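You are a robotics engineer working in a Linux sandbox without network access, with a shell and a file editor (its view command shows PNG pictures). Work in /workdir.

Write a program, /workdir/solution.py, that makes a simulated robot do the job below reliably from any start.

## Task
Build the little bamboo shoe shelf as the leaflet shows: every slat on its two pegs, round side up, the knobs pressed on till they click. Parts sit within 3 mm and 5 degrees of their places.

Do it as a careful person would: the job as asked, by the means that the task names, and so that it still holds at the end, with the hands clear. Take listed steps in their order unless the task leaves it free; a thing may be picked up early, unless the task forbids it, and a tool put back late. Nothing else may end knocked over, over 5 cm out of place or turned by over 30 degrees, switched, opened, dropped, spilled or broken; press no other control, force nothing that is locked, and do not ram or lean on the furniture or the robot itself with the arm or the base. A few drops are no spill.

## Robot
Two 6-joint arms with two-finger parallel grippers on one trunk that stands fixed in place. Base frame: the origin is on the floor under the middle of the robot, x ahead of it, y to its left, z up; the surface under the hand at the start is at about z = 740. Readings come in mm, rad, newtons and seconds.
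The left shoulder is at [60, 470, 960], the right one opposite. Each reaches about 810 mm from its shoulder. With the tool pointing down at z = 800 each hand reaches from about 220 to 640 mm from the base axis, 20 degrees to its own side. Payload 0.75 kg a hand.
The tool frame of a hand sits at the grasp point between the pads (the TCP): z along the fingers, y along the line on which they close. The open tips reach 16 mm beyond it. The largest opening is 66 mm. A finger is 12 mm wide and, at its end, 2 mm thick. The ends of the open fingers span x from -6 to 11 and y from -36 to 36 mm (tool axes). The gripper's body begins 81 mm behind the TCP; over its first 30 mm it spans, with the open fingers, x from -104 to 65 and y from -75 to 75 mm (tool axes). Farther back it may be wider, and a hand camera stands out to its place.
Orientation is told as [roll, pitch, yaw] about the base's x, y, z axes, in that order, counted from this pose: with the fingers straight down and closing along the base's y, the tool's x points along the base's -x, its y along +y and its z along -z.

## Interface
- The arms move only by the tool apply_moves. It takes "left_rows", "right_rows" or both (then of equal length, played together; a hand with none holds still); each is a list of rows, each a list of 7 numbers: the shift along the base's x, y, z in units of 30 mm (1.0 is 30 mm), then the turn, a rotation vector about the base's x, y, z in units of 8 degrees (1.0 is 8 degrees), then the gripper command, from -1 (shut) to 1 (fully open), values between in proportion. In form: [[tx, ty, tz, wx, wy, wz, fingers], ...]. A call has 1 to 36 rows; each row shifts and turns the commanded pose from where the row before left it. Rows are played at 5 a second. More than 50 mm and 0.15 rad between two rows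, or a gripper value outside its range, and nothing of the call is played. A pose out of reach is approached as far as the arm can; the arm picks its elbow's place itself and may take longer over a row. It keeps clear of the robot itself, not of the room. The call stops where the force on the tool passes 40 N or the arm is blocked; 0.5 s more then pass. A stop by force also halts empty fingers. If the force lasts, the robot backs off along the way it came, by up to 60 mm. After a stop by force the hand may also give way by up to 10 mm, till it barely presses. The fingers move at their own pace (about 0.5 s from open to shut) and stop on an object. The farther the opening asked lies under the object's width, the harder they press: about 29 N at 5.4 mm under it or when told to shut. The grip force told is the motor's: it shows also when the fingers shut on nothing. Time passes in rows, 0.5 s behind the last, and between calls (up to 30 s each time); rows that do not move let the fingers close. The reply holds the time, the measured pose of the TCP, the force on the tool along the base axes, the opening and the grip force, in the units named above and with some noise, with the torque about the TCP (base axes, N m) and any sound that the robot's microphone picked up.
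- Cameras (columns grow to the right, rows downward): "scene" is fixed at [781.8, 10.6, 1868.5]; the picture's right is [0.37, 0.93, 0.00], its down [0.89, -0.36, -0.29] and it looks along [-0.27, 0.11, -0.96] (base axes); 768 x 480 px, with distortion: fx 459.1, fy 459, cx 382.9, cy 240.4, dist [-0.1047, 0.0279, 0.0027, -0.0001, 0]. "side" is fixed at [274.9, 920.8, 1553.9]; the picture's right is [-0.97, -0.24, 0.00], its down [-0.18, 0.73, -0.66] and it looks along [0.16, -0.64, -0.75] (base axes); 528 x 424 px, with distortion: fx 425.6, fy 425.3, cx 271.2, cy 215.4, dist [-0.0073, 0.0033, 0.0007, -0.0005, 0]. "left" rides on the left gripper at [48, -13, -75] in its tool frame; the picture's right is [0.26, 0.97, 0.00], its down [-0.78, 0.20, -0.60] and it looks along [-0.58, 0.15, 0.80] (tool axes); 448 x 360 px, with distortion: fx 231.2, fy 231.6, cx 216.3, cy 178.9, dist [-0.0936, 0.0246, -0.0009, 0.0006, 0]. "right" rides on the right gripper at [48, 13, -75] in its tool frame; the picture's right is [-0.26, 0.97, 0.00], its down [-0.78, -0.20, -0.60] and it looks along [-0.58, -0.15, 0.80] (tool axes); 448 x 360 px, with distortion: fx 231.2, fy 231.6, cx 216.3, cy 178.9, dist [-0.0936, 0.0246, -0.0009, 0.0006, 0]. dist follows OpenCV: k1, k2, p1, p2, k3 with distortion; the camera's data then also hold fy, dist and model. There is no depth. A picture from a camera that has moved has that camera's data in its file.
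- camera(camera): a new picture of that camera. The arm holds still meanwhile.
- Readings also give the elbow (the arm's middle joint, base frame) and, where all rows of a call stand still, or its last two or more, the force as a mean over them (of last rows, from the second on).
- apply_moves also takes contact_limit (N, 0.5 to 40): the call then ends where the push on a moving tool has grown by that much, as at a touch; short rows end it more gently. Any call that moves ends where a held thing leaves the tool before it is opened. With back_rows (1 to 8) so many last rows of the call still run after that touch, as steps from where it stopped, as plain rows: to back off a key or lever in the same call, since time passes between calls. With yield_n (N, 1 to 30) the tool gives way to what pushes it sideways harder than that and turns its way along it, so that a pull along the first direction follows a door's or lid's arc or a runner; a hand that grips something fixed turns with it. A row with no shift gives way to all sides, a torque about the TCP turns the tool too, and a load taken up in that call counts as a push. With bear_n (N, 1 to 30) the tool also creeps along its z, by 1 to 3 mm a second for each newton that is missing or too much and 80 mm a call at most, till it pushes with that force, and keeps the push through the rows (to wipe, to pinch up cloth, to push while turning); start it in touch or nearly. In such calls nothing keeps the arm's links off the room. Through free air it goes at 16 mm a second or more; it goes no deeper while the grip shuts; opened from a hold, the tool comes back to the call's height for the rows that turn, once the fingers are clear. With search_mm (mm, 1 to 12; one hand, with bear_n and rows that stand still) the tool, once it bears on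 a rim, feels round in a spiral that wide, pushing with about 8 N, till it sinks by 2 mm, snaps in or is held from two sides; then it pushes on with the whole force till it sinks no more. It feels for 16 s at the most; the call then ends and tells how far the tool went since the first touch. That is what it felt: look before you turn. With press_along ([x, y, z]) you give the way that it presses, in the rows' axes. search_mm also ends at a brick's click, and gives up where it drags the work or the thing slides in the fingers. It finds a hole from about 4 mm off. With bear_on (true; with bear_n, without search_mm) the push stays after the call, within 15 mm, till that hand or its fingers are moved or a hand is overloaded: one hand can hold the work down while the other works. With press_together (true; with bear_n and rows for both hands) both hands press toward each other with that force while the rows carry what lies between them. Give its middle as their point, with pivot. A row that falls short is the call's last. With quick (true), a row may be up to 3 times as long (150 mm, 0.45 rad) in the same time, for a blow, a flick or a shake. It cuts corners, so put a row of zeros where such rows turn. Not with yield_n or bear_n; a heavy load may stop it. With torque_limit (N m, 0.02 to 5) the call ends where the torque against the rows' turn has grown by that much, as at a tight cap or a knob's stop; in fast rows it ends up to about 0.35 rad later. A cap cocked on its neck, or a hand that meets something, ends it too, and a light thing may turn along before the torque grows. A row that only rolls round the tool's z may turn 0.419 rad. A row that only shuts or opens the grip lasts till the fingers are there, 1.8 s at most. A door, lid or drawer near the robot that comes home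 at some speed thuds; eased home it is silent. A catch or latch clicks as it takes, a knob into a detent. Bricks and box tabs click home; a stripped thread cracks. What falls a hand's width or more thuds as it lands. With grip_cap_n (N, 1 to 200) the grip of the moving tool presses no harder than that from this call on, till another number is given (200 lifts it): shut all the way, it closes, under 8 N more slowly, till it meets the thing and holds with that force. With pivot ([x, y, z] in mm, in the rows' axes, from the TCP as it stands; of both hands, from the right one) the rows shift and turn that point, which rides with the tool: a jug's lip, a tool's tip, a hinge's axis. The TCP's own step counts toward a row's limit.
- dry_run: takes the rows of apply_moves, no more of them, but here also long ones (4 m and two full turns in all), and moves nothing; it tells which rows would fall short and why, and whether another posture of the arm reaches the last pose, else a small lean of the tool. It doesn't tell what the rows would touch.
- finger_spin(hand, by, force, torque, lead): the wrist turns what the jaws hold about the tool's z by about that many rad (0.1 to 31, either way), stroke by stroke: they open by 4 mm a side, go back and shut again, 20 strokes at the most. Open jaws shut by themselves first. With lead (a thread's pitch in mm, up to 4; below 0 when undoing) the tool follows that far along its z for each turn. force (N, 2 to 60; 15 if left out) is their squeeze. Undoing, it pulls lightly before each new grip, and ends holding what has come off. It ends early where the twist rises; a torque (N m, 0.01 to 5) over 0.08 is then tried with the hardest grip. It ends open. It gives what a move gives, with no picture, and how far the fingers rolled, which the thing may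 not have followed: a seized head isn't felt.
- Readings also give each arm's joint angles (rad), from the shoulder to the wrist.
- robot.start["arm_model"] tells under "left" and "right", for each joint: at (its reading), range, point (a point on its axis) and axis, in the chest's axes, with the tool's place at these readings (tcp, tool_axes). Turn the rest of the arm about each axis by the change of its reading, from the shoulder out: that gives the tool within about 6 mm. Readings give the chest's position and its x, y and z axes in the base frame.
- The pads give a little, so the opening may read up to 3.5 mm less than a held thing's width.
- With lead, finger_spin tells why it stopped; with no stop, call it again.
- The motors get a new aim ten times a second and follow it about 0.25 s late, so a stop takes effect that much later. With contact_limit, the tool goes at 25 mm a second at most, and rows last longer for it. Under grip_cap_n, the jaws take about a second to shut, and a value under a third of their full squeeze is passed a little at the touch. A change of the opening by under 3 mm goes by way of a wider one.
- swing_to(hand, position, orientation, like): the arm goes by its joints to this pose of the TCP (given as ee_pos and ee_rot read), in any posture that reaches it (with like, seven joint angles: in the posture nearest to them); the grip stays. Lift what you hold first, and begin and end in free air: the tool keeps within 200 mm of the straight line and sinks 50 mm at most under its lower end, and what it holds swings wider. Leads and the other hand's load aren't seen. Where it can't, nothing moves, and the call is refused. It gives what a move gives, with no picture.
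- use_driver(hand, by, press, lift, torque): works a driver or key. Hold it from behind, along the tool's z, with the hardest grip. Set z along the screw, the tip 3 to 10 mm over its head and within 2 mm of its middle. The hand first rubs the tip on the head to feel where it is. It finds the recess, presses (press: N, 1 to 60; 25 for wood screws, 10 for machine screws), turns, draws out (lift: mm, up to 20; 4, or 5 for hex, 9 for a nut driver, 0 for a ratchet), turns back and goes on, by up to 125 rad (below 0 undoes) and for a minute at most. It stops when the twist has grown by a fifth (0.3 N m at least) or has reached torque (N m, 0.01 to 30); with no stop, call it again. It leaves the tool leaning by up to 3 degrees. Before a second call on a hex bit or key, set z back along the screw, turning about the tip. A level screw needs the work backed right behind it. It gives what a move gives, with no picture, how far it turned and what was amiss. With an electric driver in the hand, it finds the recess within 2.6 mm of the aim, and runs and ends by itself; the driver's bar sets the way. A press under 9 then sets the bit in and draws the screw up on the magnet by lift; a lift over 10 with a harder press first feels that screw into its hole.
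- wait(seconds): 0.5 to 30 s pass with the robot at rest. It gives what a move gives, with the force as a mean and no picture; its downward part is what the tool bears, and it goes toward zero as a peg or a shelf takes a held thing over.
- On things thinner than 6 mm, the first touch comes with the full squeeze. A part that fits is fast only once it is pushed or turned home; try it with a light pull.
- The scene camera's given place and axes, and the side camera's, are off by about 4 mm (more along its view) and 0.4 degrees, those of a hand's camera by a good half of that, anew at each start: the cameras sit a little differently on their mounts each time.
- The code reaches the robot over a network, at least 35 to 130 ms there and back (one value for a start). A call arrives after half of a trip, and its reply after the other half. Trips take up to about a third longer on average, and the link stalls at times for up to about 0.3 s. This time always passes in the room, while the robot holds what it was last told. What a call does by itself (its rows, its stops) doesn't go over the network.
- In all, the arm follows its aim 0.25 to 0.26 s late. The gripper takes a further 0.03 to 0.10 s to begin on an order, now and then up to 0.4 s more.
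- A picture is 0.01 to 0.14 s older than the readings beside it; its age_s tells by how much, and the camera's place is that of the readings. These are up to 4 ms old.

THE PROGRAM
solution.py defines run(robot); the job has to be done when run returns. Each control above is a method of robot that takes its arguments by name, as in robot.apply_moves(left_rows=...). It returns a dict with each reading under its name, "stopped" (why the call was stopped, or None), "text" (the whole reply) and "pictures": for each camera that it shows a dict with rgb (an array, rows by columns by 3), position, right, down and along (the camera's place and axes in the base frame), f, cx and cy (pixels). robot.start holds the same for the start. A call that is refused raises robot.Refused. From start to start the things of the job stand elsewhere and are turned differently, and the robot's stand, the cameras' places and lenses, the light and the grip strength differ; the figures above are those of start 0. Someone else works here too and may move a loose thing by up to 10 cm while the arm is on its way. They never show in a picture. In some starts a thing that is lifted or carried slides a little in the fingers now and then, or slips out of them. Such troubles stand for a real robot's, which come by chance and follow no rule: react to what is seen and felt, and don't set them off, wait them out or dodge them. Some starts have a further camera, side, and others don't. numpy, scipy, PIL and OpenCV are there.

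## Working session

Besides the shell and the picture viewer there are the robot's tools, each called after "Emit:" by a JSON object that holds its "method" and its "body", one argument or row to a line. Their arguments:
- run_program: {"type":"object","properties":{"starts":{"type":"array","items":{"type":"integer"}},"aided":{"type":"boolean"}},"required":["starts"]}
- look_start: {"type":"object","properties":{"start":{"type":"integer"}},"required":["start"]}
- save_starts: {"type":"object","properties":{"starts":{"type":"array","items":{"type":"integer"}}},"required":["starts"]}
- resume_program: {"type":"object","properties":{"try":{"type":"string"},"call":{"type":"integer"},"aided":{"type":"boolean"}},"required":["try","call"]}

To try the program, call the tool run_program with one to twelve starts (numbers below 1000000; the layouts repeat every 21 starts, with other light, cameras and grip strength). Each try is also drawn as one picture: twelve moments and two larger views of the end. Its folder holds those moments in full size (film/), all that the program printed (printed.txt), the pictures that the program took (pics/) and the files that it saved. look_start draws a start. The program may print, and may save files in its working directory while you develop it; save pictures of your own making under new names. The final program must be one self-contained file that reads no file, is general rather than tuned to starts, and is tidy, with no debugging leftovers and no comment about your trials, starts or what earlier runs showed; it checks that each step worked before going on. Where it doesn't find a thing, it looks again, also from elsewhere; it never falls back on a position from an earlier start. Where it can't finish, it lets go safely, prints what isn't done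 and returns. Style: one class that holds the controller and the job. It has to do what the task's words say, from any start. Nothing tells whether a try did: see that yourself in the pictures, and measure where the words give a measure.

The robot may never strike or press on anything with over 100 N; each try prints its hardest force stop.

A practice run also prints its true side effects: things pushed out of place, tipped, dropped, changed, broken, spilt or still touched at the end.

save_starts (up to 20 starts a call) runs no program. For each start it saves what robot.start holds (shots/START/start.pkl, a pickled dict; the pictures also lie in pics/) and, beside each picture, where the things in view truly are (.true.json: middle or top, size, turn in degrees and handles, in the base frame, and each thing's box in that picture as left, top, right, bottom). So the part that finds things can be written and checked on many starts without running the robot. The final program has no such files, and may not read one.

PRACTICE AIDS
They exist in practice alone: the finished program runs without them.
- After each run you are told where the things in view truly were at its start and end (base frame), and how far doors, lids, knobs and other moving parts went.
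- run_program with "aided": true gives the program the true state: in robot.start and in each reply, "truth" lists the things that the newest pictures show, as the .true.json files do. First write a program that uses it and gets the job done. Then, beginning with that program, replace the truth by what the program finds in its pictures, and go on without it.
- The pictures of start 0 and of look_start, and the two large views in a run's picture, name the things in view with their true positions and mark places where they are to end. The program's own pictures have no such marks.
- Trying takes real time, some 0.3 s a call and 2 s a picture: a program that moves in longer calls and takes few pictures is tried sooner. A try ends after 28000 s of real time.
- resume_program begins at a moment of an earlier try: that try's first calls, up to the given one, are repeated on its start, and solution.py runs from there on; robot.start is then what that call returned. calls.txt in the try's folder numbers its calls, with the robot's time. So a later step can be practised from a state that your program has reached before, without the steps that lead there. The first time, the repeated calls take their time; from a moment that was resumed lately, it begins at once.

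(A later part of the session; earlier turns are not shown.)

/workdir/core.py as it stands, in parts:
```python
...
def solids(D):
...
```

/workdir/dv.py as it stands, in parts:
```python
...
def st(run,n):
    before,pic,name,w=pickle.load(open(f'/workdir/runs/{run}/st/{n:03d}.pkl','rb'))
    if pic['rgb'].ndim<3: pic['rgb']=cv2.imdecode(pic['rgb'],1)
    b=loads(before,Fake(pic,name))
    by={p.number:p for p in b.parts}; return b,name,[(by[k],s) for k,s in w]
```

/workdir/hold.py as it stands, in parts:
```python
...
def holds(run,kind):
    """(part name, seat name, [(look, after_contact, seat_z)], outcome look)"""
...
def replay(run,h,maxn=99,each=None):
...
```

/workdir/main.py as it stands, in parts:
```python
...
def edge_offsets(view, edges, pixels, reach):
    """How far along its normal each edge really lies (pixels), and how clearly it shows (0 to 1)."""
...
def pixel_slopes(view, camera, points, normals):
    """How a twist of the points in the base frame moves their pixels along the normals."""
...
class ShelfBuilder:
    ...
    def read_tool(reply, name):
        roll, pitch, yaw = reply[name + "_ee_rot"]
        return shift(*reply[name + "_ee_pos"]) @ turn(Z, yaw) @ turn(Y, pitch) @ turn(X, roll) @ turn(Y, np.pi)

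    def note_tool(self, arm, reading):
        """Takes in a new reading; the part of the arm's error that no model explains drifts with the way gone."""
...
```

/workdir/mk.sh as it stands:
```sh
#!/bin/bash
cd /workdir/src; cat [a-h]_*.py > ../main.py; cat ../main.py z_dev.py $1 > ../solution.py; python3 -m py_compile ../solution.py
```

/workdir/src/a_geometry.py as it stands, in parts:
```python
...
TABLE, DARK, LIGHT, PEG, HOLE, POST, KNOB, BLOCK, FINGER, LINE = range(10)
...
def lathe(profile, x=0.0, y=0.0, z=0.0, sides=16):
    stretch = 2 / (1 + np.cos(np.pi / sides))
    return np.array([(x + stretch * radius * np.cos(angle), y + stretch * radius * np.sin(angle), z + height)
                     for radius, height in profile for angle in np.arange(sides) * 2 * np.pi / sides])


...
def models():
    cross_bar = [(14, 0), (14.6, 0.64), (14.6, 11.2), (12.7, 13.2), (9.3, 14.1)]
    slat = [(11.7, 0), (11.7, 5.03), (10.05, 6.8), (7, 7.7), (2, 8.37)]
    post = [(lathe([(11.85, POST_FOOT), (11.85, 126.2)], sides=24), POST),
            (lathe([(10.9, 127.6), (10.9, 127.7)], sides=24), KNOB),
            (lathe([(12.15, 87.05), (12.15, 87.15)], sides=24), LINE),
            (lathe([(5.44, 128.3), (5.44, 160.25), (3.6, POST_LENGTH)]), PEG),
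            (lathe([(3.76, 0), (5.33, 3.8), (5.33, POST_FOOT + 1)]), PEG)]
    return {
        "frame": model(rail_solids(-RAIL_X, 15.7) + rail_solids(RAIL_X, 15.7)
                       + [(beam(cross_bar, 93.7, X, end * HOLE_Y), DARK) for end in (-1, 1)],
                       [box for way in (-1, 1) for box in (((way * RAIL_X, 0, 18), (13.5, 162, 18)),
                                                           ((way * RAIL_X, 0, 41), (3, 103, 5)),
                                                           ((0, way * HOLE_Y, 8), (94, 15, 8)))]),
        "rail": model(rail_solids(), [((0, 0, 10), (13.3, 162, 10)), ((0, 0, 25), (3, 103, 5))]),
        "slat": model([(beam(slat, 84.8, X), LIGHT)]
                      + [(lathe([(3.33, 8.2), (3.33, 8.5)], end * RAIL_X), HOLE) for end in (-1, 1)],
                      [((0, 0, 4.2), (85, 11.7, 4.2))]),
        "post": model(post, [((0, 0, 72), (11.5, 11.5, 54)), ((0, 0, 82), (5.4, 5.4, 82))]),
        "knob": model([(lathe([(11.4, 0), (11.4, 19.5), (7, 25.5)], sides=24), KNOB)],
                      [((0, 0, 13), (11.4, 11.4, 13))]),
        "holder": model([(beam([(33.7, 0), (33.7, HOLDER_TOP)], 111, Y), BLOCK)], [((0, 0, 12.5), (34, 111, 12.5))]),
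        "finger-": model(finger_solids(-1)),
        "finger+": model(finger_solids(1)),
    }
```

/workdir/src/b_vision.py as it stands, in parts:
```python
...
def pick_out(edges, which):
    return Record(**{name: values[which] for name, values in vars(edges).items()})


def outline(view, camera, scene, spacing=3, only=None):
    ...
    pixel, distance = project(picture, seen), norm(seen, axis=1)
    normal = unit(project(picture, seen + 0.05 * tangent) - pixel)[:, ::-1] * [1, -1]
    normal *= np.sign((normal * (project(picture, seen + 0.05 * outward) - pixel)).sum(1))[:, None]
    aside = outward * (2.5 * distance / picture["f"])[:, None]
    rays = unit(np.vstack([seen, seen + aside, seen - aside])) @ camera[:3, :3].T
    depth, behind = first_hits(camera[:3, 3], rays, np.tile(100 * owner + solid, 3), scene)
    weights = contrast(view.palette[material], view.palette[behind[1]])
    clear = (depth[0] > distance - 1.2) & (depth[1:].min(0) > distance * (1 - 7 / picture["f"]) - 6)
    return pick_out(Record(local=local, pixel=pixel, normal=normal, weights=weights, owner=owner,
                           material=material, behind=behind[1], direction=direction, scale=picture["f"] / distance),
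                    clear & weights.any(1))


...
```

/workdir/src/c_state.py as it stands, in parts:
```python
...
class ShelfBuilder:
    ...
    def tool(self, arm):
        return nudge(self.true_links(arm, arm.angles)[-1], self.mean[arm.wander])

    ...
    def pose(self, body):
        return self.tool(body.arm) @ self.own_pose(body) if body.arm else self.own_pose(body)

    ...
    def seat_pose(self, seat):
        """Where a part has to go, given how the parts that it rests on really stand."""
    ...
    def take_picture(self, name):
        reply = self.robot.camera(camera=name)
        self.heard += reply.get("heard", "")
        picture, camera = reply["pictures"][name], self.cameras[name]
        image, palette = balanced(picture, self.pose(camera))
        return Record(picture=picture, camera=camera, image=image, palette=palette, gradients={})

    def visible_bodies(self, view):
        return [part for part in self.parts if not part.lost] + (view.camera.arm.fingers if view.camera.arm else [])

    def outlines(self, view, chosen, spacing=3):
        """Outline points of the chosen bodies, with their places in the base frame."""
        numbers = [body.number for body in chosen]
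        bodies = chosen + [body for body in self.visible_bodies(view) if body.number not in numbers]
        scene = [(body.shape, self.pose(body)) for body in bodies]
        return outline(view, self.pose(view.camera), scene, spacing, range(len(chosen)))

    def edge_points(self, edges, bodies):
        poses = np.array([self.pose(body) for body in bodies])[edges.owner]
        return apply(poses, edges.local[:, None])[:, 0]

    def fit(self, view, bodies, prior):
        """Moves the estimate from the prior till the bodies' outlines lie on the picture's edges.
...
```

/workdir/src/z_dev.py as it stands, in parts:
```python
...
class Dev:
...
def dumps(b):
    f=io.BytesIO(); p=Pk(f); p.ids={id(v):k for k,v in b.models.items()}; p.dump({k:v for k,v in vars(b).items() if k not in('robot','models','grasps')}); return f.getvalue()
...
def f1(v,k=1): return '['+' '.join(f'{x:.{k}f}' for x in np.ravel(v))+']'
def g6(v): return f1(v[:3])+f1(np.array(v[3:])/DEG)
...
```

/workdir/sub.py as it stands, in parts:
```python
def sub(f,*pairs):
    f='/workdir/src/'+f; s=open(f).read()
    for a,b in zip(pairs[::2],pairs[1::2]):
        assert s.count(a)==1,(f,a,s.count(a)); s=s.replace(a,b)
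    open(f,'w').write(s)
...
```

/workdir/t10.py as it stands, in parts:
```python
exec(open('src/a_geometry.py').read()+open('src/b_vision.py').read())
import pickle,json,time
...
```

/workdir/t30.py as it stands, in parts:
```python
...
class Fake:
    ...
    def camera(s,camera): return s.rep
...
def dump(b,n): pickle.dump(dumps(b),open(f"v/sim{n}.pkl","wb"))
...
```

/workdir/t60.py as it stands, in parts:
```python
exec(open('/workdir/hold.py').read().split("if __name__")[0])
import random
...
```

```bash
cd /workdir && cat src/z_dev.py src/x2.py sub.py hold.py
```

```text
# ======== development only
import pickle, time, traceback, os, sys, functools
np.set_printoptions(suppress=True, linewidth=200, precision=2)
class Dev:
    limit=6000; n=0; calls=0; f=None; t0=time.time(); log=[]
def L(*a):
    if Dev.f is None: Dev.f=open('dev.txt','w')
    print(*a,file=Dev.f,flush=True)
def nm(b): return f"{b.kind}{b.number//6}"
def overlay(view,sc=2):
    im=cv2.resize(np.ascontiguousarray(view.picture['rgb'][:,:,::-1]),None,fx=sc,fy=sc,interpolation=cv2.INTER_CUBIC)
    if hasattr(view,'edges'):
        for u,g in zip(view.edges.pixel,view.good):
            cv2.circle(im,tuple(int(round(((x+.5)*sc-.5)*8)) for x in u),6,(0,255,0) if g else (0,0,255),-1,cv2.LINE_AA,3)
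    return im[::-1,::-1] if view.camera.arm else im
import io
class Pk(pickle.Pickler):
    def persistent_id(s,o): return s.ids.get(id(o))
def dumps(b):
    f=io.BytesIO(); p=Pk(f); p.ids={id(v):k for k,v in b.models.items()}; p.dump({k:v for k,v in vars(b).items() if k not in('robot','models','grasps')}); return f.getvalue()
def loads(data,robot=None):
    b=ShelfBuilder.__new__(ShelfBuilder); Dev.models=getattr(Dev,'models',None) or models(); b.models=Dev.models; b.grasps={k:grasp_table(k) for k in WIDTH}; b.robot=robot
    u=pickle.Unpickler(io.BytesIO(data)); u.persistent_load=lambda k:b.models[k]; vars(b).update(u.load())
    for c in b.cameras.values():
        old=c.swell; n=old.stop-old.start
        if n<len(COLOURS):
            c.swell=b.new_unknowns([.12]*len(COLOURS)); i=np.arange(len(b.mean)); i[c.swell.start:c.swell.start+n]=np.arange(old.start,old.stop); b.mean=b.mean[i]; b.cov=b.cov[np.ix_(i,i)]
    return b
def wrap(name):
    def deco(f):
        old=getattr(ShelfBuilder,name)
        setattr(ShelfBuilder,name,lambda self,*a,**k:f(old,self,*a,**k))
    return deco
@wrap('look')
def _(old,self,name,watched=()):
    before=dumps(self); t=time.process_time(); v=old(self,name,watched); Dev.n+=1
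    bodies=self.visible_bodies(v); S=v.support
    if not getattr(Dev,'off',0):
        os.makedirs('st',exist_ok=True); pic=dict(v.picture); pic['rgb']=cv2.imencode('.png',pic['rgb'])[1]
        pickle.dump((before,pic,name,[(w.number,s) for w,s in watched]),open(f'st/{Dev.n:03d}.pkl','wb'))
    L(f'  look#{Dev.n} c{Dev.calls} {name} agree {self.agreement([b for b in bodies if not b.arm],S):.2f} n{len(S)}',' '.join(f'{nm(b)}:{S[b.number].share:.2f}/{S[b.number].score:.2f}/{S[b.number].points}' for b in bodies if b.number in S and (S[b.number].share<.55 or any(b is w for w,_ in watched))),f'{time.process_time()-t:.1f}s')
    return v
class Late(Exception): pass
class Spy:
    def __init__(s,r): s.r=r; s.start=r.start; s.Refused=r.Refused
    def __getattr__(s,k):
        def f(**kw):
            if time.time()-Dev.t0>Dev.limit: raise Late
            rep=getattr(s.r,k)(**kw); Dev.calls+=1
            Dev.log.append((k,kw,{a:b for a,b in rep.items() if a not in('pictures',)}))
            extra={a:b for a,b in rep.items() if not a.startswith(('left_','right_','chest')) and 'joints allow' not in a and a not in('text','time_s','pictures','truth') and b}
            if extra and k!='dry_run': L('  !!',Dev.calls,extra)
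            if k=='camera' and kw['camera']=='scene' and not os.path.exists('scene.pkl'): pickle.dump((s.start,rep),open('scene.pkl','wb'))
            return rep
        return f
def dev_run(robot,body):
    b=ShelfBuilder(Spy(robot))
    try: body(b)
    except Exception: L(traceback.format_exc()); print(traceback.format_exc().splitlines()[-1])
    finish(b)
def finish(b):
    pickle.dump(dumps(b),open('end.pkl','wb')); print('seated',[sum(bool(s.part) for s in st) for st in b.steps],'calls',Dev.calls)
    pickle.dump(Dev.log,open('calls.pkl','wb')); L('real',round(time.time()-Dev.t0),'cpu',round(time.process_time()),'seated',[sum(bool(s.part) for s in st) for st in b.steps])
def f1(v,k=1): return '['+' '.join(f'{x:.{k}f}' for x in np.ravel(v))+']'
def g6(v): return f1(v[:3])+f1(np.array(v[3:])/DEG)
def lastF(arm):
    r=[x[2] for x in Dev.log if x[0]=='apply_moves'][-1]; return f1(r.get(arm.name+'_mean force',r[arm.name+'_ft_force']),0)
@wrap('straight_to')
def _(old,self,arm,tool,*a):
    e0=gap(tool,self.tool(arm)); r=old(self,arm,tool,*a); L(f'    to c{Dev.calls} {g6(e0)} left {g6(gap(tool,self.tool(arm)))} F{lastF(arm)}'); return r
@wrap('travel')
def _(old,self,arm,goal):
    c=Dev.calls; r=old(self,arm,goal); L(f'   travel {arm.name} c{c}-{Dev.calls} q{f1(goal,2)} left {g6(gap(self.true_links(arm,goal)[-1],self.true_links(arm,arm.angles)[-1]))}'); return r
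@wrap('set_opening')
def _(old,self,arm,o):
    r=old(self,arm,o); L(f'   opening {o:.0f} c{Dev.calls} -> {arm.opening} {r[arm.name+"_finger_force"]}'); return r
@wrap('pick')
def _(old,self,m):
    pickle.dump(dumps(self),open(f'b{Dev.calls:04d}.pkl','wb')) if not getattr(Dev,'off',0) else 0
    t=self.grasps[m.part.kind]; G=t.held[m.grasp]; L(f'PICK c{Dev.calls} {nm(m.part)} at {f1(self.pose(m.part)[:3,3],0)} {m.arm.name} cost {m.cost:.1f} tcp {f1(G[:3,3],0)} tilt {np.arccos(-G[2,2])*np.sign(-G[2,0])/DEG:.0f} skew {t.skew[m.grasp]/DEG:.0f} lean {t.lean[m.grasp]/DEG:.0f} t{time.time()-Dev.t0:.0f}'); return old(self,m)
@wrap('put')
def _(old,self,arm,p):
    s=p.place.seat; L(f'PUT c{Dev.calls} {nm(arm.load)} {s.name[0]+f1(s.name[1:],0) if s else "table"+f1([*p.place.pose[:2,3],heading(p.place.pose)/DEG],0)} cost {p.cost:.1f}'); return old(self,arm,p)
@wrap('check_load')
def _(old,self,arm,*s):
    part=arm.load; a=self.own_pose(part)@shift(); c=inv(a)@shift(*PAD)
    try: return old(self,arm,*s)
    finally:
        if part.arm: L(f'   load moved {g6(gap(self.own_pose(part)@c,shift(*PAD)))} open {arm.opening}')
@wrap('report')
def _(old,self,arm,plan): L(f'   SEAT off {f1(self.load_errors(arm,plan))} F{lastF(arm)}')
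@wrap('ease_to')
def _(old,self,arm,tool,*a):
    c=Dev.calls; Dev.tr=[]; e0=gap(tool,self.tool(arm)); old(self,arm,tool,*a); L(f'    ease c{c}-{Dev.calls} {f1(e0[:3])}>'+''.join(f1(gap(tool,t)[:3]) for t in Dev.tr)+f1(gap(tool,self.tool(arm))[3:]/DEG))
@wrap('follow')
def _(old,self,arm,*a):
    r=old(self,arm,*a); getattr(Dev,'tr',[]).append(self.tool(arm)); return r
@wrap('sight')
def _(old,self,arm,part):
    a=self.pose(part)
    try: return old(self,arm,part)
    finally: L(f'   sight moved {g6(gap(self.pose(part),a))}'+(f' seat {g6(gap(self.pose(part),self.pose(part.seat.base)@part.seat.place))}' if part.seat else ''))
@wrap('note')
def _(old,self,t): L('TROUBLE',Dev.calls,t)
@wrap('survey')
def _(old,self):
    a={p.number:(p.lost,None if p.lost else self.pose(p)) for p in self.parts}; old(self)
    L('SURVEY',Dev.calls,[(nm(p),'lost' if p.lost else f1([*self.pose(p)[:3,3],heading(self.pose(p))/DEG],0)) for p in self.parts if p.lost or (Dev.calls>9 and (a[p.number][0] or norm(gap(a[p.number][1],self.pose(p))[:3])>3))])
def resume(robot,path,body):
    Dev.calls=int(path[-8:-4]); Dev.n=500
    b=loads(pickle.load(open('/workdir/runs/'+path,'rb')),Spy(robot))
    try: body(b)
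    except Exception: L(traceback.format_exc()); print(traceback.format_exc().splitlines()[-1])
    finish(b)
def body(b): b.build(); b.finish()
def run(robot): dev_run(robot,body)
def sub(f,*pairs):
    f='/workdir/src/'+f; s=open(f).read()
    for a,b in zip(pairs[::2],pairs[1::2]):
        assert s.count(a)==1,(f,a,s.count(a)); s=s.replace(a,b)
    open(f,'w').write(s)
def cut(f,a,b,new):
    f='/workdir/src/'+f; s=open(f).read(); assert s.count(a)==1,(f,a,s.count(a)); i=s.index(a); j=s.index(b,i+1) if b else len(s)
    open(f,'w').write(s[:i]+new+s[j:])
exec(open('/workdir/dv.py').read())
import re
def holds(run,kind):
    """(part name, seat name, [(look, after_contact, seat_z)], outcome look)"""
    out=[]; cur=None
    for l in open(f'/workdir/runs/{run}/dev.txt'):
        if l.startswith('PICK'):
            cur=Record(name=l.split()[2],tilt=int(re.search(r'tilt (\S+)',l)[1]),looks=[],held=False,seat=None,contact=None,ok=None,call=l.split()[1]); 
            if cur.name.startswith(kind): out.append(cur)
        elif cur is None: continue
        elif l.startswith('   opening 0 ') and not cur.looks: cur.held=True
        elif l.startswith('   opening') and cur.held: cur.held=False
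        elif l.startswith('PUT') and cur.seat is None: cur.seat=re.match(r'PUT c\d+ \w+ (.*?\])',l)[1]
        elif 'SEAT' in l: cur.contact=l.strip()
        elif l.startswith('TROUBLE'):
            if cur.ok is None: cur.ok=l.strip()
            cur.held=False
        elif l.startswith('  look#') and cur.held and 'scene' not in l: cur.looks.append((int(re.match(r'  look#(\d+)',l)[1]),cur.contact)); cur.contact=None
    return out
def replay(run,h,maxn=99,each=None):
    b=None
    for k,(n,contact) in enumerate(h.looks[:maxn]):
        s,name,w=st(run,n)
        if b is None: b=s; arm=b.cameras[name].arm; part=arm.load
        else:
            sa=s.cameras[name].arm; b.robot=s.robot; b.note_tool(arm,sa.shoulder@links(sa.angles)[-1]); arm.opening=sa.opening
            for f,g in zip(arm.fingers,sa.fingers): f.home=g.home
            if contact:
                b.loosen(b.frame,JOSTLE); b.sway(); b.loosen(part,doubt(0.4, 0.2, roll=SWING[part.kind]/3, pitch=SWING[part.kind])); b.cov[arm.wander, arm.wander] += np.diag(np.square(doubt(1.5, roll=0.005)))
            b.loosen(part, doubt(0.3, 0.15, roll=0.003, pitch=0.006))
        by={p.number:p for p in b.parts}; a=b.own_pose(part); c=inv(a)@shift(*PAD)
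        v=b.look(name,[(by[p.number],IN_HAND[p.kind] if p.arm else sp) for p,sp in w]); mv=gap(b.own_pose(part)@c,shift(*PAD))
        seats=[s for s in b.seats if s.kind==part.kind and h.seat and s.name[0]+f1(s.name[1:],0)==h.seat]; err=None
        if seats:
            P=b.pose(part); S=b.seat_pose(seats[0]); M=MARKS[part.kind]
            err=min((apply(P,M)-apply(S,M[::d]) for d in (1,-1)),key=norm)@b.tool(arm)[:3,:3][:,:] if 0 else min((apply(P,M)-apply(S,M[::d]) for d in (1,-1)),key=norm)
            ty=b.tool(arm)[:3,1]*[1,1,0]; ty/=norm(ty); err=err@np.array([np.cross(ty,[0,0,1]),ty,[0,0,1]]).T
        yield Record(b=b,v=v,n=n,contact=contact,mv=mv,err=err,sup=v.support.get(part.number),part=part,arm=arm)
if __name__=='__main__':
    kind=sys.argv[1]; mx=int(sys.argv[2])
    for run in sys.argv[3:]:
        for h in holds(run,kind):
            if not h.looks: continue
            o=[]
            for r in replay(run,h,mx):
                big=norm(r.mv[:3])>1.3 or norm(r.mv[3:])>1.3*DEG
                o.append((f'{r.sup.score*100:.0f}' if r.sup else '-')+(f'#{r.n}'+g6(r.mv) if big else '')+(' C'+f1(r.err) if r.contact and r.err is not None else ''))
            print(run[-2:],h.call,h.name,h.tilt,h.seat,' '.join(o),'|',(h.ok or 'ok')[8:40] or 'ok',flush=True)
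```

```bash
cd /workdir && export OMP_NUM_THREADS=1 && cat dv.py && (time python3 hold.py knob 12 017_start27 017_start29 017_start31) 2>&1 | cut -c1-420
```

```text
exec(open('/workdir/main.py').read()); _src=open('/workdir/src/z_dev.py').read()
exec(_src[:_src.index("@wrap('look')")]+_src[_src.index("def f1("):_src.index("def lastF")])
class Fake:
    def __init__(s,pic,name): s.p={name:pic}
    def camera(s,camera): return {'pictures':s.p}
def st(run,n):
    before,pic,name,w=pickle.load(open(f'/workdir/runs/{run}/st/{n:03d}.pkl','rb'))
    if pic['rgb'].ndim<3: pic['rgb']=cv2.imdecode(pic['rgb'],1)
    b=loads(before,Fake(pic,name))
    by={p.number:p for p in b.parts}; return b,name,[(by[k],s) for k,s in w]
27 c167 knob41 0 table[260 -95 0] 54 55 | ok
27 c186 knob43 0 table[320 -110 0] 50 52 | ok
27 c582 knob41 -12 frame[68 145 166] 82#184[0.6 0.3 -0.8][-2.4 -7.8 -0.9] 37 65 57 56 | ok
27 c611 knob42 -24 frame[68 -145 166] 77#191[1.4 0.2 -1.6][0.1 -0.3 0.1] 60 69 64 | ok
27 c637 knob43 32 frame[-68 145 166] 78 78 77 71 | ok
27 c664 knob44 -12 frame[-68 -145 166] 70#203[-0.6 -0.3 -1.3][1.6 -7.4 0.5] 74 72 74 | ok
29 c202 knob42 0 table[315 -125 0] 48 45 | ok
29 c562 knob41 -12 frame[68 -145 166] 58#186[0.4 0.2 -1.4][1.1 -7.8 0.3] 37 45 56 | 583 the right arm stopped: stopp
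29 c602 knob42 32 frame[68 145 166] 73#196[-1.4 0.0 -0.2][0.3 -0.5 -0.2] 38 35 58 | ok
29 c641 knob44 -12 frame[-68 -145 166] 88#204[1.2 0.0 -1.7][1.7 -7.3 0.5] 73 70 68 | ok
29 c661 knob43 56 frame[-68 145 166] 55 64 63 62 | ok
31 c184 knob42 44 table[276 280 0] 63#59[-0.5 0.0 -0.6][0.0 -1.3 -0.0] 66#60[0.7 -0.0 -1.3][-0.3 -0.2 0.2] | ok
31 c207 knob43 -24 table[306 -155 0] 73#64[1.0 0.5 -1.9][0.3 -0.3 0.1] 96 | ok
31 c756 knob41 -12 frame[-68 -145 166] 64#234[1.7 -0.2 -2.2][1.9 -6.5 0.4] 74 53 58 61 C[-3.3 -0.9 20.4] 61 49 55 C[-0.9 0.9 13.7] 58 62 70 C[-2.5 -1.5 20.7] 65 | 875 a knob won't go into its pla

real	1m11.761s
user	1m11.105s
sys	0m0.569s
```

```bash
cd /workdir && export OMP_NUM_THREADS=1 && cat > e.py <<'EOF'
from sub import *
sub('a_geometry.py','lathe([(11.4, 0), (11.4, 19.5), (7, 25.5)], sides=24)','lathe([(11.53, 0), (11.53, 19.3), (7, 25.5)], sides=24)')
sub('b_vision.py','''    return pick_out(Record(local=local''','''    # From close by, a knob's glossy side mirrors the table, which hides its lower rim.
    clear &= (material != KNOB) | (local[:, Z] > 0.1) | (distance > 120)
    return pick_out(Record(local=local''')
EOF
python3 e.py && ./mk.sh x2.py && (time python3 hold.py knob 12 017_start27 017_start29 017_start31) 2>&1 | cut -c1-420; cat t63.py
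```

```text
27 c167 knob41 0 table[260 -95 0] 52 49 | ok
27 c186 knob43 0 table[320 -110 0] 46 42 | ok
27 c582 knob41 -12 frame[68 145 166] 88#184[1.1 -0.1 -0.4][0.3 -1.7 0.0] 53#185[1.3 -0.3 -1.7][-0.4 0.8 0.0] 68 73 62 | ok
27 c611 knob42 -24 frame[68 -145 166] 78#191[1.2 0.1 -1.1][0.1 -0.2 0.1] 63 70 67 | ok
27 c637 knob43 32 frame[-68 145 166] 75 72 70 72 | ok
27 c664 knob44 -12 frame[-68 -145 166] 81 89 82 84 | ok
29 c202 knob42 0 table[315 -125 0] 53 52 | ok
29 c562 knob41 -12 frame[68 -145 166] 63 49 45 66 | 583 the right arm stopped: stopp
29 c602 knob42 32 frame[68 145 166] 65#196[-1.3 -0.1 -0.3][0.5 -0.3 -0.3] 30 21 53 | ok
29 c641 knob44 -12 frame[-68 -145 166] 94#204[1.7 0.1 -1.0][0.0 -0.5 0.1] 94 82 83 | ok
29 c661 knob43 56 frame[-68 145 166] 51 59 53 57 | ok
31 c184 knob42 44 table[276 280 0] 53 59 | ok
31 c207 knob43 -24 table[306 -155 0] 74#64[0.7 0.4 -1.4][0.2 -0.2 0.1] 96 | ok
31 c756 knob41 -12 frame[-68 -145 166] 61#234[2.0 -0.0 -1.1][-0.1 -1.3 -0.2] 95 68 78 77 C[-4.7 -0.3 20.6] 86 68 70 C[-2.5 1.6 13.9] 79 74 80 C[-4.1 -0.9 21.0] 84 | 875 a knob won't go into its pla

real	0m53.664s
user	0m53.247s
sys	0m0.540s
exec(open('/workdir/dv.py').read())
ims=[]
for a in sys.argv[1:]:
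    r,n=a.split(':'); b,name,w=st('017_start'+r,int(n)); v=b.take_picture(name); part=w[0][0]
    b.fit(v,[x for x in b.visible_bodies(v) if x is not part],b.mean)
    e=b.outlines(v,[part]); c=project(v.picture,apply(inv(b.pose(v.camera))@b.pose(part),[[0,0,12]]))[0].astype(int); k=3.5
    im=np.pad(np.clip(v.image*1.5,0,255).astype(np.uint8),((150,150),(150,150),(0,0)))[c[1]+150-48:c[1]+150+48,c[0]+150-40:c[0]+150+40][:,:,::-1]
    im=cv2.resize(im,None,fx=k,fy=k,interpolation=cv2.INTER_CUBIC)
    for u in e.pixel: cv2.circle(im,tuple(int(round(((x+.5)*k-.5)*8)) for x in u-c+[40,48]),8,(0,255,0),-1,cv2.LINE_AA,3)
    im=im[::-1,::-1].copy(); cv2.putText(im,a,(4,16),0,.5,(0,255,255),1); ims.append(im)
cv2.imwrite('v/a.png',np.vstack([np.hstack(ims[i:i+6]) for i in range(0,len(ims),6)]))
```

```bash
cd /workdir && export OMP_NUM_THREADS=1 && ls runs | tail -40 | tr '\n' ' ' && cat > t66.py <<'EOF'
_s=open('/workdir/hold.py').read(); exec(_s[:_s.index("if __name__")])
import glob
for run in sys.argv[1:]:
    log=pickle.load(open(f'/workdir/runs/{run}/calls.pkl','rb'))
    for h in holds(run,'knob'):
        if not h.looks or not h.seat or not h.seat.startswith('frame') or h.ok: continue
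        tot=np.zeros(6)
        for r in replay(run,h): tot+=r.mv
        c0=int(h.call[1:]); k=next(i for i in range(c0,len(log)) if 'snap' in (log[i][2].get('heard') or ''))
        b,arm,part=r.b,r.arm,r.part
        seat=[s for s in b.seats if s.kind=='knob' and s.name[0]+f1(s.name[1:],0)==h.seat][0]
        ty=b.tool(arm)[:3,1]*[1,1,0]; ty/=norm(ty); A=np.array([np.cross(ty,[0,0,1]),ty,[0,0,1]]).T
        o=[]
        for i in (k,k+1):
            b.note_tool(arm,b.read_tool(log[i][2],arm.name)); o.append(f1((b.pose(part)[:3,3]-b.seat_pose(seat)[:3,3])@A))
        print(run[-2:],h.call,h.tilt,len(h.looks),'slid',g6(tot),'pre',f1(r.err),'click',*o,flush=True)
EOF
time python3 t66.py 017_start21 017_start23 017_start26 017_start27 017_start29 017_start30
```

```text
007_start4 007_start5 007_start6 007_start7 007_start8 007_start9 008_start3 009_start3 010_start3 011_start3 012_start3 013_start3 013_start8 014_start3 015_start11 015_start12 015_start13 015_start14 015_start15 015_start16 015_start17 015_start18 015_start19 015_start20 015_start3 015_start8 016_start13 017_start21 017_start22 017_start23 017_start24 017_start25 017_start26 017_start27 017_start28 017_start29 017_start30 017_start31 017_start32 w 21 c477 0 4 slid [1.6 0.2 -2.0][-0.7 1.0 0.2] pre [-0.6 -0.1 18.4] click [-1.8 -1.2 0.5] [-1.5 -0.8 0.3]
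21 c497 -12 7 slid [0.7 0.2 -1.9][-0.5 -1.7 -0.6] pre [-2.0 -0.3 19.8] click [-3.4 1.4 -0.0] [-3.7 1.3 0.0]
21 c530 -24 7 slid [0.3 0.1 -1.8][-0.7 1.0 -0.5] pre [0.4 -0.3 18.3] click [-0.8 0.9 1.1] [-0.9 1.4 1.0]
21 c563 -42 4 slid [1.0 0.1 -1.1][-0.2 2.9 -0.1] pre [-0.9 -0.0 19.2] click [-3.3 -1.2 2.4] [-4.1 -0.6 2.6]
23 c614 0 4 slid [0.2 0.1 -0.9][-0.0 0.4 0.1] pre [-0.1 -0.5 18.2] click [-0.8 0.8 1.5] [0.2 0.7 1.5]
23 c635 -12 4 slid [0.6 0.3 -1.5][-0.5 -1.6 -0.0] pre [0.8 -0.9 16.4] click [-0.2 0.0 1.4] [-0.4 0.4 1.5]
23 c661 -12 5 slid [1.1 -0.1 -2.3][0.2 -0.3 0.3] pre [-3.6 1.1 20.7] click [-3.1 1.1 1.2] [-3.0 0.9 1.1]
23 c688 48 7 slid [0.9 -0.0 1.4][-0.9 7.8 1.4] pre [-3.1 0.9 22.1] click [-2.9 -0.1 -1.2] [-2.7 -0.1 -1.2]
26 c545 0 4 slid [0.5 0.0 -1.8][0.5 0.4 0.0] pre [-0.0 -0.1 19.7] click [-1.2 0.9 2.1] [-1.2 0.9 2.1]
26 c567 0 4 slid [2.0 -0.2 -1.8][0.0 0.1 -0.1] pre [-1.4 -0.7 18.4] click [-1.6 0.4 2.3] [-1.7 0.3 2.3]
26 c591 0 4 slid [0.6 -0.0 -1.0][-0.0 0.5 0.0] pre [-0.9 0.0 21.4] click [-0.6 -0.6 0.9] [-0.5 -0.4 0.8]
26 c614 -24 4 slid [1.0 0.2 -2.3][0.2 0.1 0.0] pre [-0.7 0.2 21.1] click [-0.6 0.4 2.5] [-1.1 0.5 2.3]
27 c582 -12 5 slid [2.4 -0.3 -2.0][-0.1 -0.5 -0.1] pre [-3.6 0.7 19.7] click [-6.0 -0.3 2.0] [-6.3 -0.4 2.1]
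27 c611 -24 4 slid [1.7 0.3 -1.8][0.1 0.2 0.1] pre [-0.1 -0.5 19.3] click [-2.3 0.4 2.8] [-2.6 -0.1 2.9]
27 c637 32 4 slid [-1.3 0.0 -0.3][0.2 -0.9 -0.3] pre [-0.2 0.2 19.9] click [1.2 0.4 0.5] [1.6 0.4 0.5]
27 c664 -12 4 slid [0.6 0.1 -1.2][-0.0 -0.5 0.0] pre [-2.1 -0.2 19.4] click [-3.2 0.0 2.2] [-3.7 -0.4 2.2]
29 c602 32 4 slid [-1.0 -0.1 -0.7][0.5 -0.6 -0.3] pre [-2.8 0.3 25.2] click [0.1 -0.9 0.0] [0.6 -1.0 0.3]
29 c641 -12 4 slid [2.0 0.2 -1.6][0.1 -0.5 0.1] pre [-1.4 -0.6 19.6] click [-2.3 -0.4 2.1] [-2.2 -0.5 1.9]
29 c661 56 4 slid [0.1 0.3 -0.1][-0.1 0.4 0.2] pre [-1.3 0.7 21.4] click [0.6 -0.1 0.8] [0.4 -0.1 0.9]
30 c545 -24 4 slid [1.5 0.4 -1.3][0.5 0.0 0.3] pre [3.0 0.1 19.5] click [2.5 -0.1 2.3] [2.2 -0.5 1.8]
30 c567 0 4 slid [-0.0 -0.1 -1.5][0.4 -0.6 0.1] pre [-0.3 -0.7 18.9] click [-2.3 -0.5 2.3] [-2.4 -0.7 2.2]
30 c592 -12 4 slid [1.7 0.1 -1.6][-0.5 0.4 -0.2] pre [-3.1 0.4 20.0] click [-3.5 -0.3 1.6] [-3.2 -0.3 1.5]
30 c613 -36 5 slid [1.4 0.2 -1.7][0.5 0.1 0.1] pre [-0.5 0.7 25.8] click [-1.2 1.4 3.0] [-2.1 0.4 1.8]
real	1m28.881s
user	1m28.282s
sys	0m0.760s
```

```bash
cd /workdir && export OMP_NUM_THREADS=1 && cat > t67.py <<'EOF'
_s=open('/workdir/hold.py').read(); exec(_s[:_s.index("if __name__")])
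L=[]
for run in sys.argv[1:]:
    for h in holds(run,'knob'):
        if h.looks: L.append((h.tilt,run[-2:],h.looks[0][0]))
L.sort(); print(len(L)); print(' '.join(f'{r}:{n}' for t,r,n in L)); print([t for t,r,n in L])
EOF
python3 t67.py 017_start{21,23,26,27,29,30,31}; python3 t63.py 27:191 26:0 2>/dev/null; true
```

```text
40
21:179 30:197 21:170 26:191 27:191 30:179 31:64 21:161 23:204 23:210 27:184 27:203 29:186 29:204 30:191 31:234 21:79 21:155 23:58 23:198 26:64 26:69 26:74 26:79 26:173 26:179 26:185 27:57 27:62 29:68 30:101 30:106 30:185 23:53 27:197 29:196 31:59 21:74 23:217 29:210
[-42, -36, -24, -24, -24, -24, -24, -12, -12, -12, -12, -12, -12, -12, -12, -12, 0, 0, 0, 0, 0, 0, 0, 0, 0, 0, 0, 0, 0, 0, 0, 0, 0, 32, 32, 32, 44, 48, 48, 56]
```

```bash
cd /workdir && export OMP_NUM_THREADS=1 && python3 t63.py 30:197 26:191 27:191 30:179 31:64 23:204 27:184 29:204 30:191 31:234 21:155 26:179
```

```text
(no output)
```

View /workdir/v/a.png

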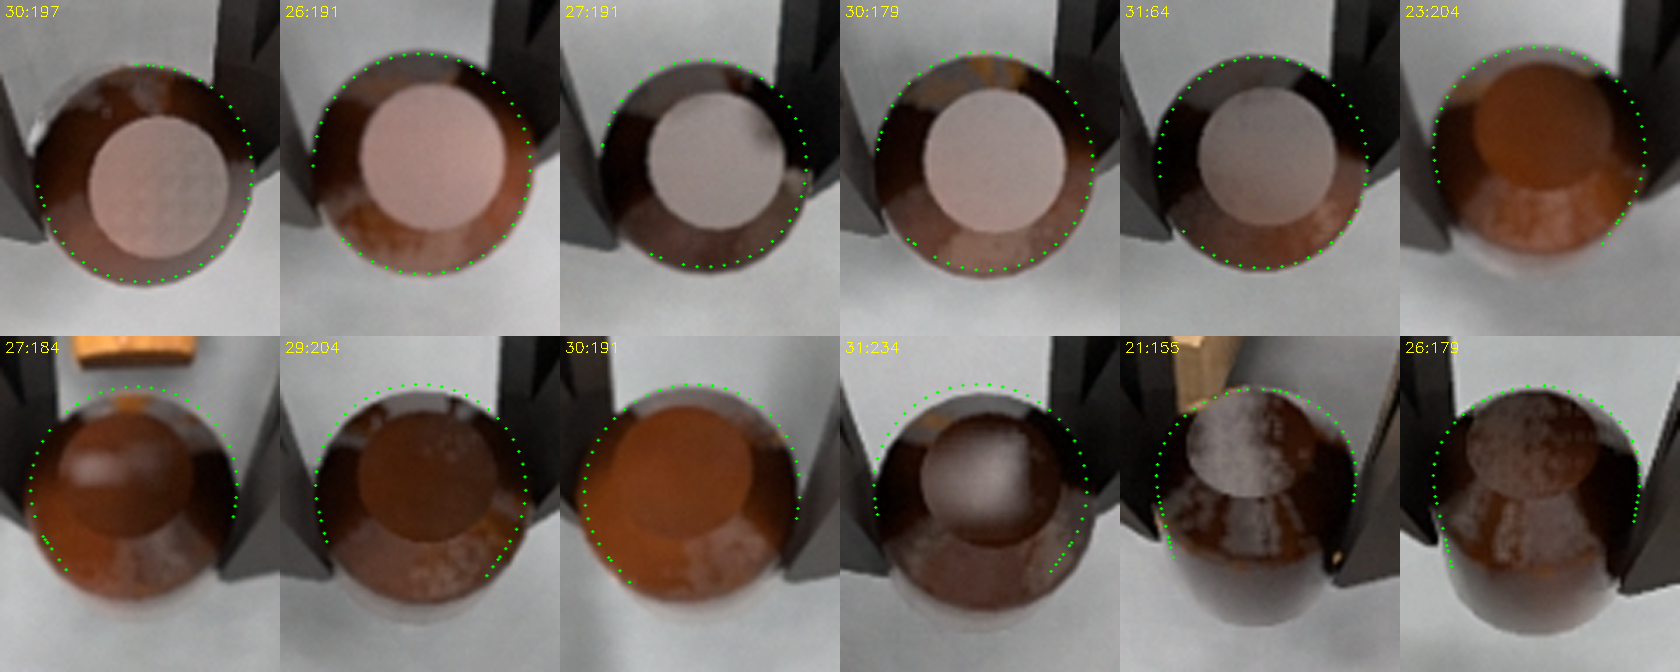

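```bash
cd /workdir && ls runs/017_start27 | head -30 && grep -ri "knob" runs/017_start27/printed.txt | head; ls shots | head -30; python3 - <<'EOF'
import json,glob
f=sorted(glob.glob('/workdir/shots/0/pics/*scene*.true.json'))[0]
d=json.load(open(f)); 
d=d if isinstance(d,list) else d.get('things',d)
for t in d:
    if 'knob' in json.dumps(t): print(t)
EOF
```

```text
b0024.pkl
b0048.pkl
b0070.pkl
b0096.pkl
b0126.pkl
b0167.pkl
b0186.pkl
b0205.pkl
b0226.pkl
b0316.pkl
b0360.pkl
b0392.pkl
b0418.pkl
b0447.pkl
b0519.pkl
b0554.pkl
b0582.pkl
b0611.pkl
b0637.pkl
b0664.pkl
b0694.pkl
b0719.pkl
b0751.pkl
b0774.pkl
b0798.pkl
calls.pkl
calls.txt
dev.txt
end.pkl
film
0
1
10
11
12
13
14
15
16
17
18
19
2
20
3
4
5
6
7
8
9
```

```bash
cd /workdir && ls runs/017_start27 | tail -8; cat runs/017_start27/printed.txt | head -20; ls runs/017_start27/film | head -30; python3 - <<'EOF'
import json,glob
f=sorted(glob.glob('/workdir/shots/0/pics/*scene*.true.json'))[0]
d=json.load(open(f)); print(json.dumps(d)[:3000])
EOF
```

```text
end.pkl
film
film.png
pics
printed.txt
scene.pkl
solution.py
st
seated [5, 4, 2, 4, 5] calls 865
00_0s.png
01_71s.png
02_163s.png
03_271s.png
04_423s.png
05_623s.png
06_925s.png
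07_1144s.png
08_1324s.png
09_1564s.png
10_1974s.png
11_2210s.png
{"time_s": 0.0, "things": [{"name": "shelf frame", "centre": [436.0, 130.0, 763.0], "size": [324.0, 190.0, 46.0], "yaw": -93.0, "tilt": 0, "foot_top_z": [740.0, 786.0], "box": [304, 179, 446, 284]}, {"name": "bamboo slat", "centre": [347.0, 336.0, 744.0], "size": [23.0, 170.0, 9.0], "yaw": -90.0, "tilt": 0, "foot_top_z": [740.0, 749.0], "box": [418, 146, 450, 203]}, {"name": "bamboo slat", "centre": [361.0, -69.0, 744.0], "size": [23.0, 170.0, 9.0], "yaw": -90.0, "tilt": 0, "foot_top_z": [740.0, 749.0], "box": [279, 201, 308, 262]}, {"name": "bamboo slat", "centre": [343.0, 394.0, 744.0], "size": [23.0, 170.0, 9.0], "yaw": -90.0, "tilt": 0, "foot_top_z": [740.0, 749.0], "box": [436, 139, 469, 195]}, {"name": "bamboo slat", "centre": [412.0, -116.0, 744.0], "size": [23.0, 170.0, 9.0], "yaw": -95.0, "tilt": 0, "foot_top_z": [740.0, 749.0], "box": [270, 224, 294, 288]}, {"name": "bamboo slat", "centre": [363.0, 438.0, 744.0], "size": [23.0, 170.0, 9.0], "yaw": -93.0, "tilt": 0, "foot_top_z": [740.0, 749.0], "box": [455, 140, 486, 196]}, {"name": "bamboo slat", "centre": [336.0, -183.0, 744.0], "size": [23.0, 170.0, 9.0], "yaw": -94.0, "tilt": 0, "foot_top_z": [740.0, 749.0], "box": [238, 207, 260, 269]}, {"name": "bamboo slat", "centre": [358.0, 511.0, 744.0], "size": [23.0, 170.0, 9.0], "yaw": -85.0, "tilt": 0, "foot_top_z": [740.0, 749.0], "box": [474, 130, 513, 184]}, {"name": "bamboo slat", "centre": [672.0, -222.0, 744.0], "size": [23.0, 170.0, 9.0], "yaw": 43.0, "tilt": 0, "foot_top_z": [740.0, 749.0], "box": [252, 334, 295, 404]}, {"name": "bamboo slat", "centre": [352.0, 590.0, 744.0], "size": [23.0, 170.0, 9.0], "yaw": 80.0, "tilt": 0, "foot_top_z": [740.0, 749.0], "box": [505, 119, 530, 174]}, {"name":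 "bamboo slat", "centre": [473.0, -290.0, 744.0], "size": [23.0, 170.0, 9.0], "yaw": -84.0, "tilt": 0, "foot_top_z": [740.0, 749.0], "box": [207, 270, 241, 335]}, {"name": "top rail", "centre": [300.0, 139.0, 755.0], "size": [324.0, 28.0, 30.0], "yaw": -88.0, "tilt": 0, "foot_top_z": [740.0, 770.0], "box": [301, 157, 416, 210]}, {"name": "top rail", "centre": [594.0, 300.0, 755.0], "size": [324.0, 28.0, 30.0], "yaw": 91.0, "tilt": 0, "foot_top_z": [740.0, 770.0], "box": [400, 232, 518, 291]}, {"name": "bamboo post", "centre": [513.0, 549.0, 829.0], "size": [23.0, 24.0, 164.0], "yaw": -92.0, "tilt": 0, "foot_top_z": [747.0, 911.0], "box": [529, 172, 555, 202]}, {"name": "bamboo post", "centre": [510.0, 493.0, 829.0], "size": [23.0, 24.0, 164.0], "yaw": -92.0, "tilt": 0, "foot_top_z": [747.0, 911.0], "box": [510, 180, 533, 208]}, {"name": "bamboo post", "centre": [508.0, 437.0, 829.0], "size": [23.0, 24.0, 164.0], "yaw": -92.0, "tilt": 0, "foot_top_z": [747.0, 911.0], "box": [490, 187, 512, 215]}]}
```

```bash
cd /workdir && cat t64.py; echo ------; cat t65.py; echo -----; cat t57.py | head -60
```

```text
exec(open('/workdir/dv.py').read())
import re
out=[]
for run in sys.argv[2:]:
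    T=open(f'runs/{run}/dev.txt').read().split('\n')
    for i,l in enumerate(T):
        m=re.match(r'  look#(\d+) c\d+ (left|right) agree (\S+) .*knob\d+:(0.9|1.0)',l)
        if not m or 'sight' not in T[i+1] or not T[i-1].startswith('    to') or T[i-2].startswith('   opening'): continue
        b,name,w=st(run,int(m[1])); p=w[0][0]
        if p.kind!='knob': continue
        v=b.look(name,w); C=b.pose(v.camera); e=b.outlines(v,[p],2); P=b.edge_points(e,[p]); pix,sl=pixel_slopes(v,C,P,e.normal)
        off,cl=edge_offsets(v,e,pix,np.maximum(3,1.2*e.scale)); Lc=e.local; r=np.hypot(Lc[:,0],Lc[:,1]); z=Lc[:,2]; rad=np.c_[Lc[:,:2]/r[:,None],0*z]; up=np.array([0,0,1.])+0*rad
        zs=np.unique(Dev.models['knob'].solids[0].corners[:,2]); t=np.clip((z-zs[1])/(zs[2]-zs[1]),0,1)
        D=np.stack([rad*(1-t)[:,None],rad*t[:,None],up*((z>zs[1]-.05)*(1-t))[:,None],up*t[:,None]],1)
        S=np.einsum('npk,nk->np',D@b.pose(p)[:3,:3].T,sl[:,:3])
        out.append((np.c_[sl[:,:3],np.ones(len(z))],S,off,cl*(z>.1),np.array([2,2,.6,.15]),'k'))
pickle.dump(out,open(sys.argv[1],'wb')); print(len(out))
------
import pickle,sys,numpy as np
names='r rtop zcyl ztop'.split(); N=4
D=sum([pickle.load(open(f,'rb')) for f in sys.argv[1:]],[])
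def run(data,s=None):
    fix=s is not None; s=np.zeros(N) if s is None else s; X=[np.zeros(d[0].shape[1]) for d in data]
    for it in range(14):
        H=np.eye(N)*1.; g=np.zeros(N); keep=[]
        for (J,S,o,w,pr,tag),x in zip(data,X):
            W=w/(1+((o-J@x-S@s)*np.sqrt(w)/(3 if it<3 else .6))**2)/.5
            A=(J.T*W)@J+np.diag(pr**-2); B=(J.T*W)@S; a=(J.T*W)@o; Ai=np.linalg.inv(A)
            H+=(S.T*W)@S-B.T@Ai@B; g+=(S.T*W)@o-B.T@Ai@a; keep.append((Ai,a,B))
        if not fix: s=np.linalg.solve(H,g)
        X=[Ai@(a-B@s) for Ai,a,B in keep]
    return s,H,X
for tags in (['k'],):
    data=[d for d in D if d[5] in tags]; s,H,X=run(data)
    print(tags,len(data),' '.join(f'{n}:{v:.2f}({e:.2f})' for n,v,e in zip(names,s,np.sqrt(np.diag(np.linalg.inv(H))))))
-----
import pickle,sys,numpy as np
names='rlow rtop zbot zrim zdisc rdisc zring rring rten ztip rtip zcham zbase'.split(); N=len(names)
D=sum([pickle.load(open(f,'rb')) for f in sys.argv[1:]],[])
def run(data,s=None):
    fix=s is not None; s=np.zeros(N) if s is None else s; X=[np.zeros(d[0].shape[1]) for d in data]
    for it in range(14):
        H=np.eye(N)*1.; g=np.zeros(N); keep=[]
        for (J,S,o,w,pr,tag),x in zip(data,X):
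            W=w/(1+((o-J@x-S@s)*np.sqrt(w)/(3 if it<3 else .6))**2)/.5
            A=(J.T*W)@J+np.diag(pr**-2); B=(J.T*W)@S; a=(J.T*W)@o; Ai=np.linalg.inv(A)
            H+=(S.T*W)@S-B.T@Ai@B; g+=(S.T*W)@o-B.T@Ai@a; keep.append((Ai,a,B))
        if not fix: s=np.linalg.solve(H,g)
        X=[Ai@(a-B@s) for Ai,a,B in keep]
    return s,H,X
for tags in (['stand'],['in1'],['in-1'],['in1','in-1'],['stand','in1','in-1']):
    data=[d for d in D if d[5] in tags]; s,H,X=run(data)
    print(tags,len(data),' '.join(f'{n}:{v:.2f}({e:.2f})' for n,v,e in zip(names,s,np.sqrt(np.diag(np.linalg.inv(H))))))
```

```bash
cd /workdir && export OMP_NUM_THREADS=1 && cat > t68.py <<'EOF'
_s=open('/workdir/hold.py').read(); exec(_s[:_s.index("if __name__")])
out=[]
for run in sys.argv[2:]:
    for h in holds(run,'knob'):
        if not h.looks: continue
        b,name,w=st(run,h.looks[0][0]); v=b.take_picture(name); p=w[0][0]
        b.fit(v,[x for x in b.visible_bodies(v) if x is not p],b.mean)
        C=b.pose(v.camera); e=b.outlines(v,[p],2); P=b.edge_points(e,[p]); pix,sl=pixel_slopes(v,C,P,e.normal)
        off,cl=edge_offsets(v,e,pix,np.maximum(3,1.6*e.scale)); Lc=e.local; r=np.hypot(Lc[:,0],Lc[:,1]); z=Lc[:,2]; rad=np.c_[Lc[:,:2]/r[:,None],0*z]; up=np.array([0,0,1.])+0*rad
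        zs=np.unique(Dev.models['knob'].solids[0].corners[:,2]); t=np.clip((z-zs[1])/(zs[2]-zs[1]),0,1)
        D=np.stack([rad*(1-t)[:,None],rad*t[:,None],up*((z>zs[1]-.05)*(1-t))[:,None],up*t[:,None]],1)
        S=np.einsum('npk,nk->np',D@b.pose(p)[:3,:3].T,sl[:,:3])
        sw=b.mean[v.camera.swell]; off=off-(sw[e.material]-sw[e.behind])
        out.append((np.c_[sl[:,:3]@b.tool(p.arm)[:3,:3],np.ones(len(z))],S,off,cl*(z>.1),np.array([.7,.3,.7,.15]),'k',h.tilt,e.behind,sw[KNOB]))
pickle.dump(out,open(sys.argv[1],'wb')); print(len(out))
EOF
python3 t68.py k3.pkl 017_start{21,23,26,27,29,30,31} && cat >> t65.py <<'EOF'
if len(D[0])>6:
    for lo,hi in ((-50,-20),(-13,-11),(-1,1),(20,60)):
        data=[d[:6] for d in D if lo<d[6]<hi]; s1,H,X=run(data); print(lo,hi,len(data),s1.round(2),np.mean(run(data,np.zeros(4))[2],0).round(2),np.mean(run(data,s)[2],0).round(2),np.std(run(data,s)[2],0).round(2))
    print(np.round([d[8] for d in D],2))
EOF
python3 t65.py k3.pkl
```

```text
40Traceback (most recent call last):
  File "/workdir/t65.py", line 16, in <module>
    data=[d for d in D if d[5] in tags]; s,H,X=run(data)
                                               ~~~^^^^^^
  File "/workdir/t65.py", line 8, in run
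    for (J,S,o,w,pr,tag),x in zip(data,X):
        ^^^^^^^^^^^^^^^^
ValueError: too many values to unpack (expected 6)
```

```bash
cd /workdir && export OMP_NUM_THREADS=1 && sed -i 's/data=\[d for d in D if d\[5\] in tags\]/data=[d[:6] for d in D if d[5] in tags]/' t65.py && python3 t65.py k3.pkl
```

```text
['k'] 40 r:0.17(0.03) rtop:0.04(0.10) zcyl:0.24(0.19) ztop:0.52(0.19)
-50 -20 7 [0.2  0.   0.23 0.  ] [ 0.73  0.13 -0.68  0.13] [0.35 0.08 0.03 0.02] [0.17 0.17 0.25 0.04]
-13 -11 9 [ 0.23  0.   -0.13  0.  ] [ 0.73  0.03 -0.5   0.1 ] [0.53 0.02 0.13 0.  ] [0.54 0.15 0.24 0.03]
-1 1 17 [ 0.22  0.19 -0.1   0.14] [ 0.13  0.01 -0.38  0.05] [0.18 0.02 0.06 0.  ] [0.34 0.09 0.4  0.05]
20 60 7 [-0.01 -0.14  0.67  0.61] [-0.55  0.06 -0.37  0.01] [-0.31  0.06  0.11 -0.04] [0.53 0.05 0.12 0.04]
[-0.11 -0.07 -0.12 -0.05 -0.12 -0.05 -0.19 -0.22 -0.19 -0.18 -0.28 -0.16
 -0.24 -0.15 -0.24 -0.1  -0.24 -0.16 -0.16 -0.23 -0.18 -0.17 -0.27 -0.19
 -0.27 -0.18 -0.18 -0.16 -0.23 -0.14 -0.13 -0.12 -0.11 -0.11 -0.21 -0.2
 -0.1  -0.21 -0.13 -0.11]
```

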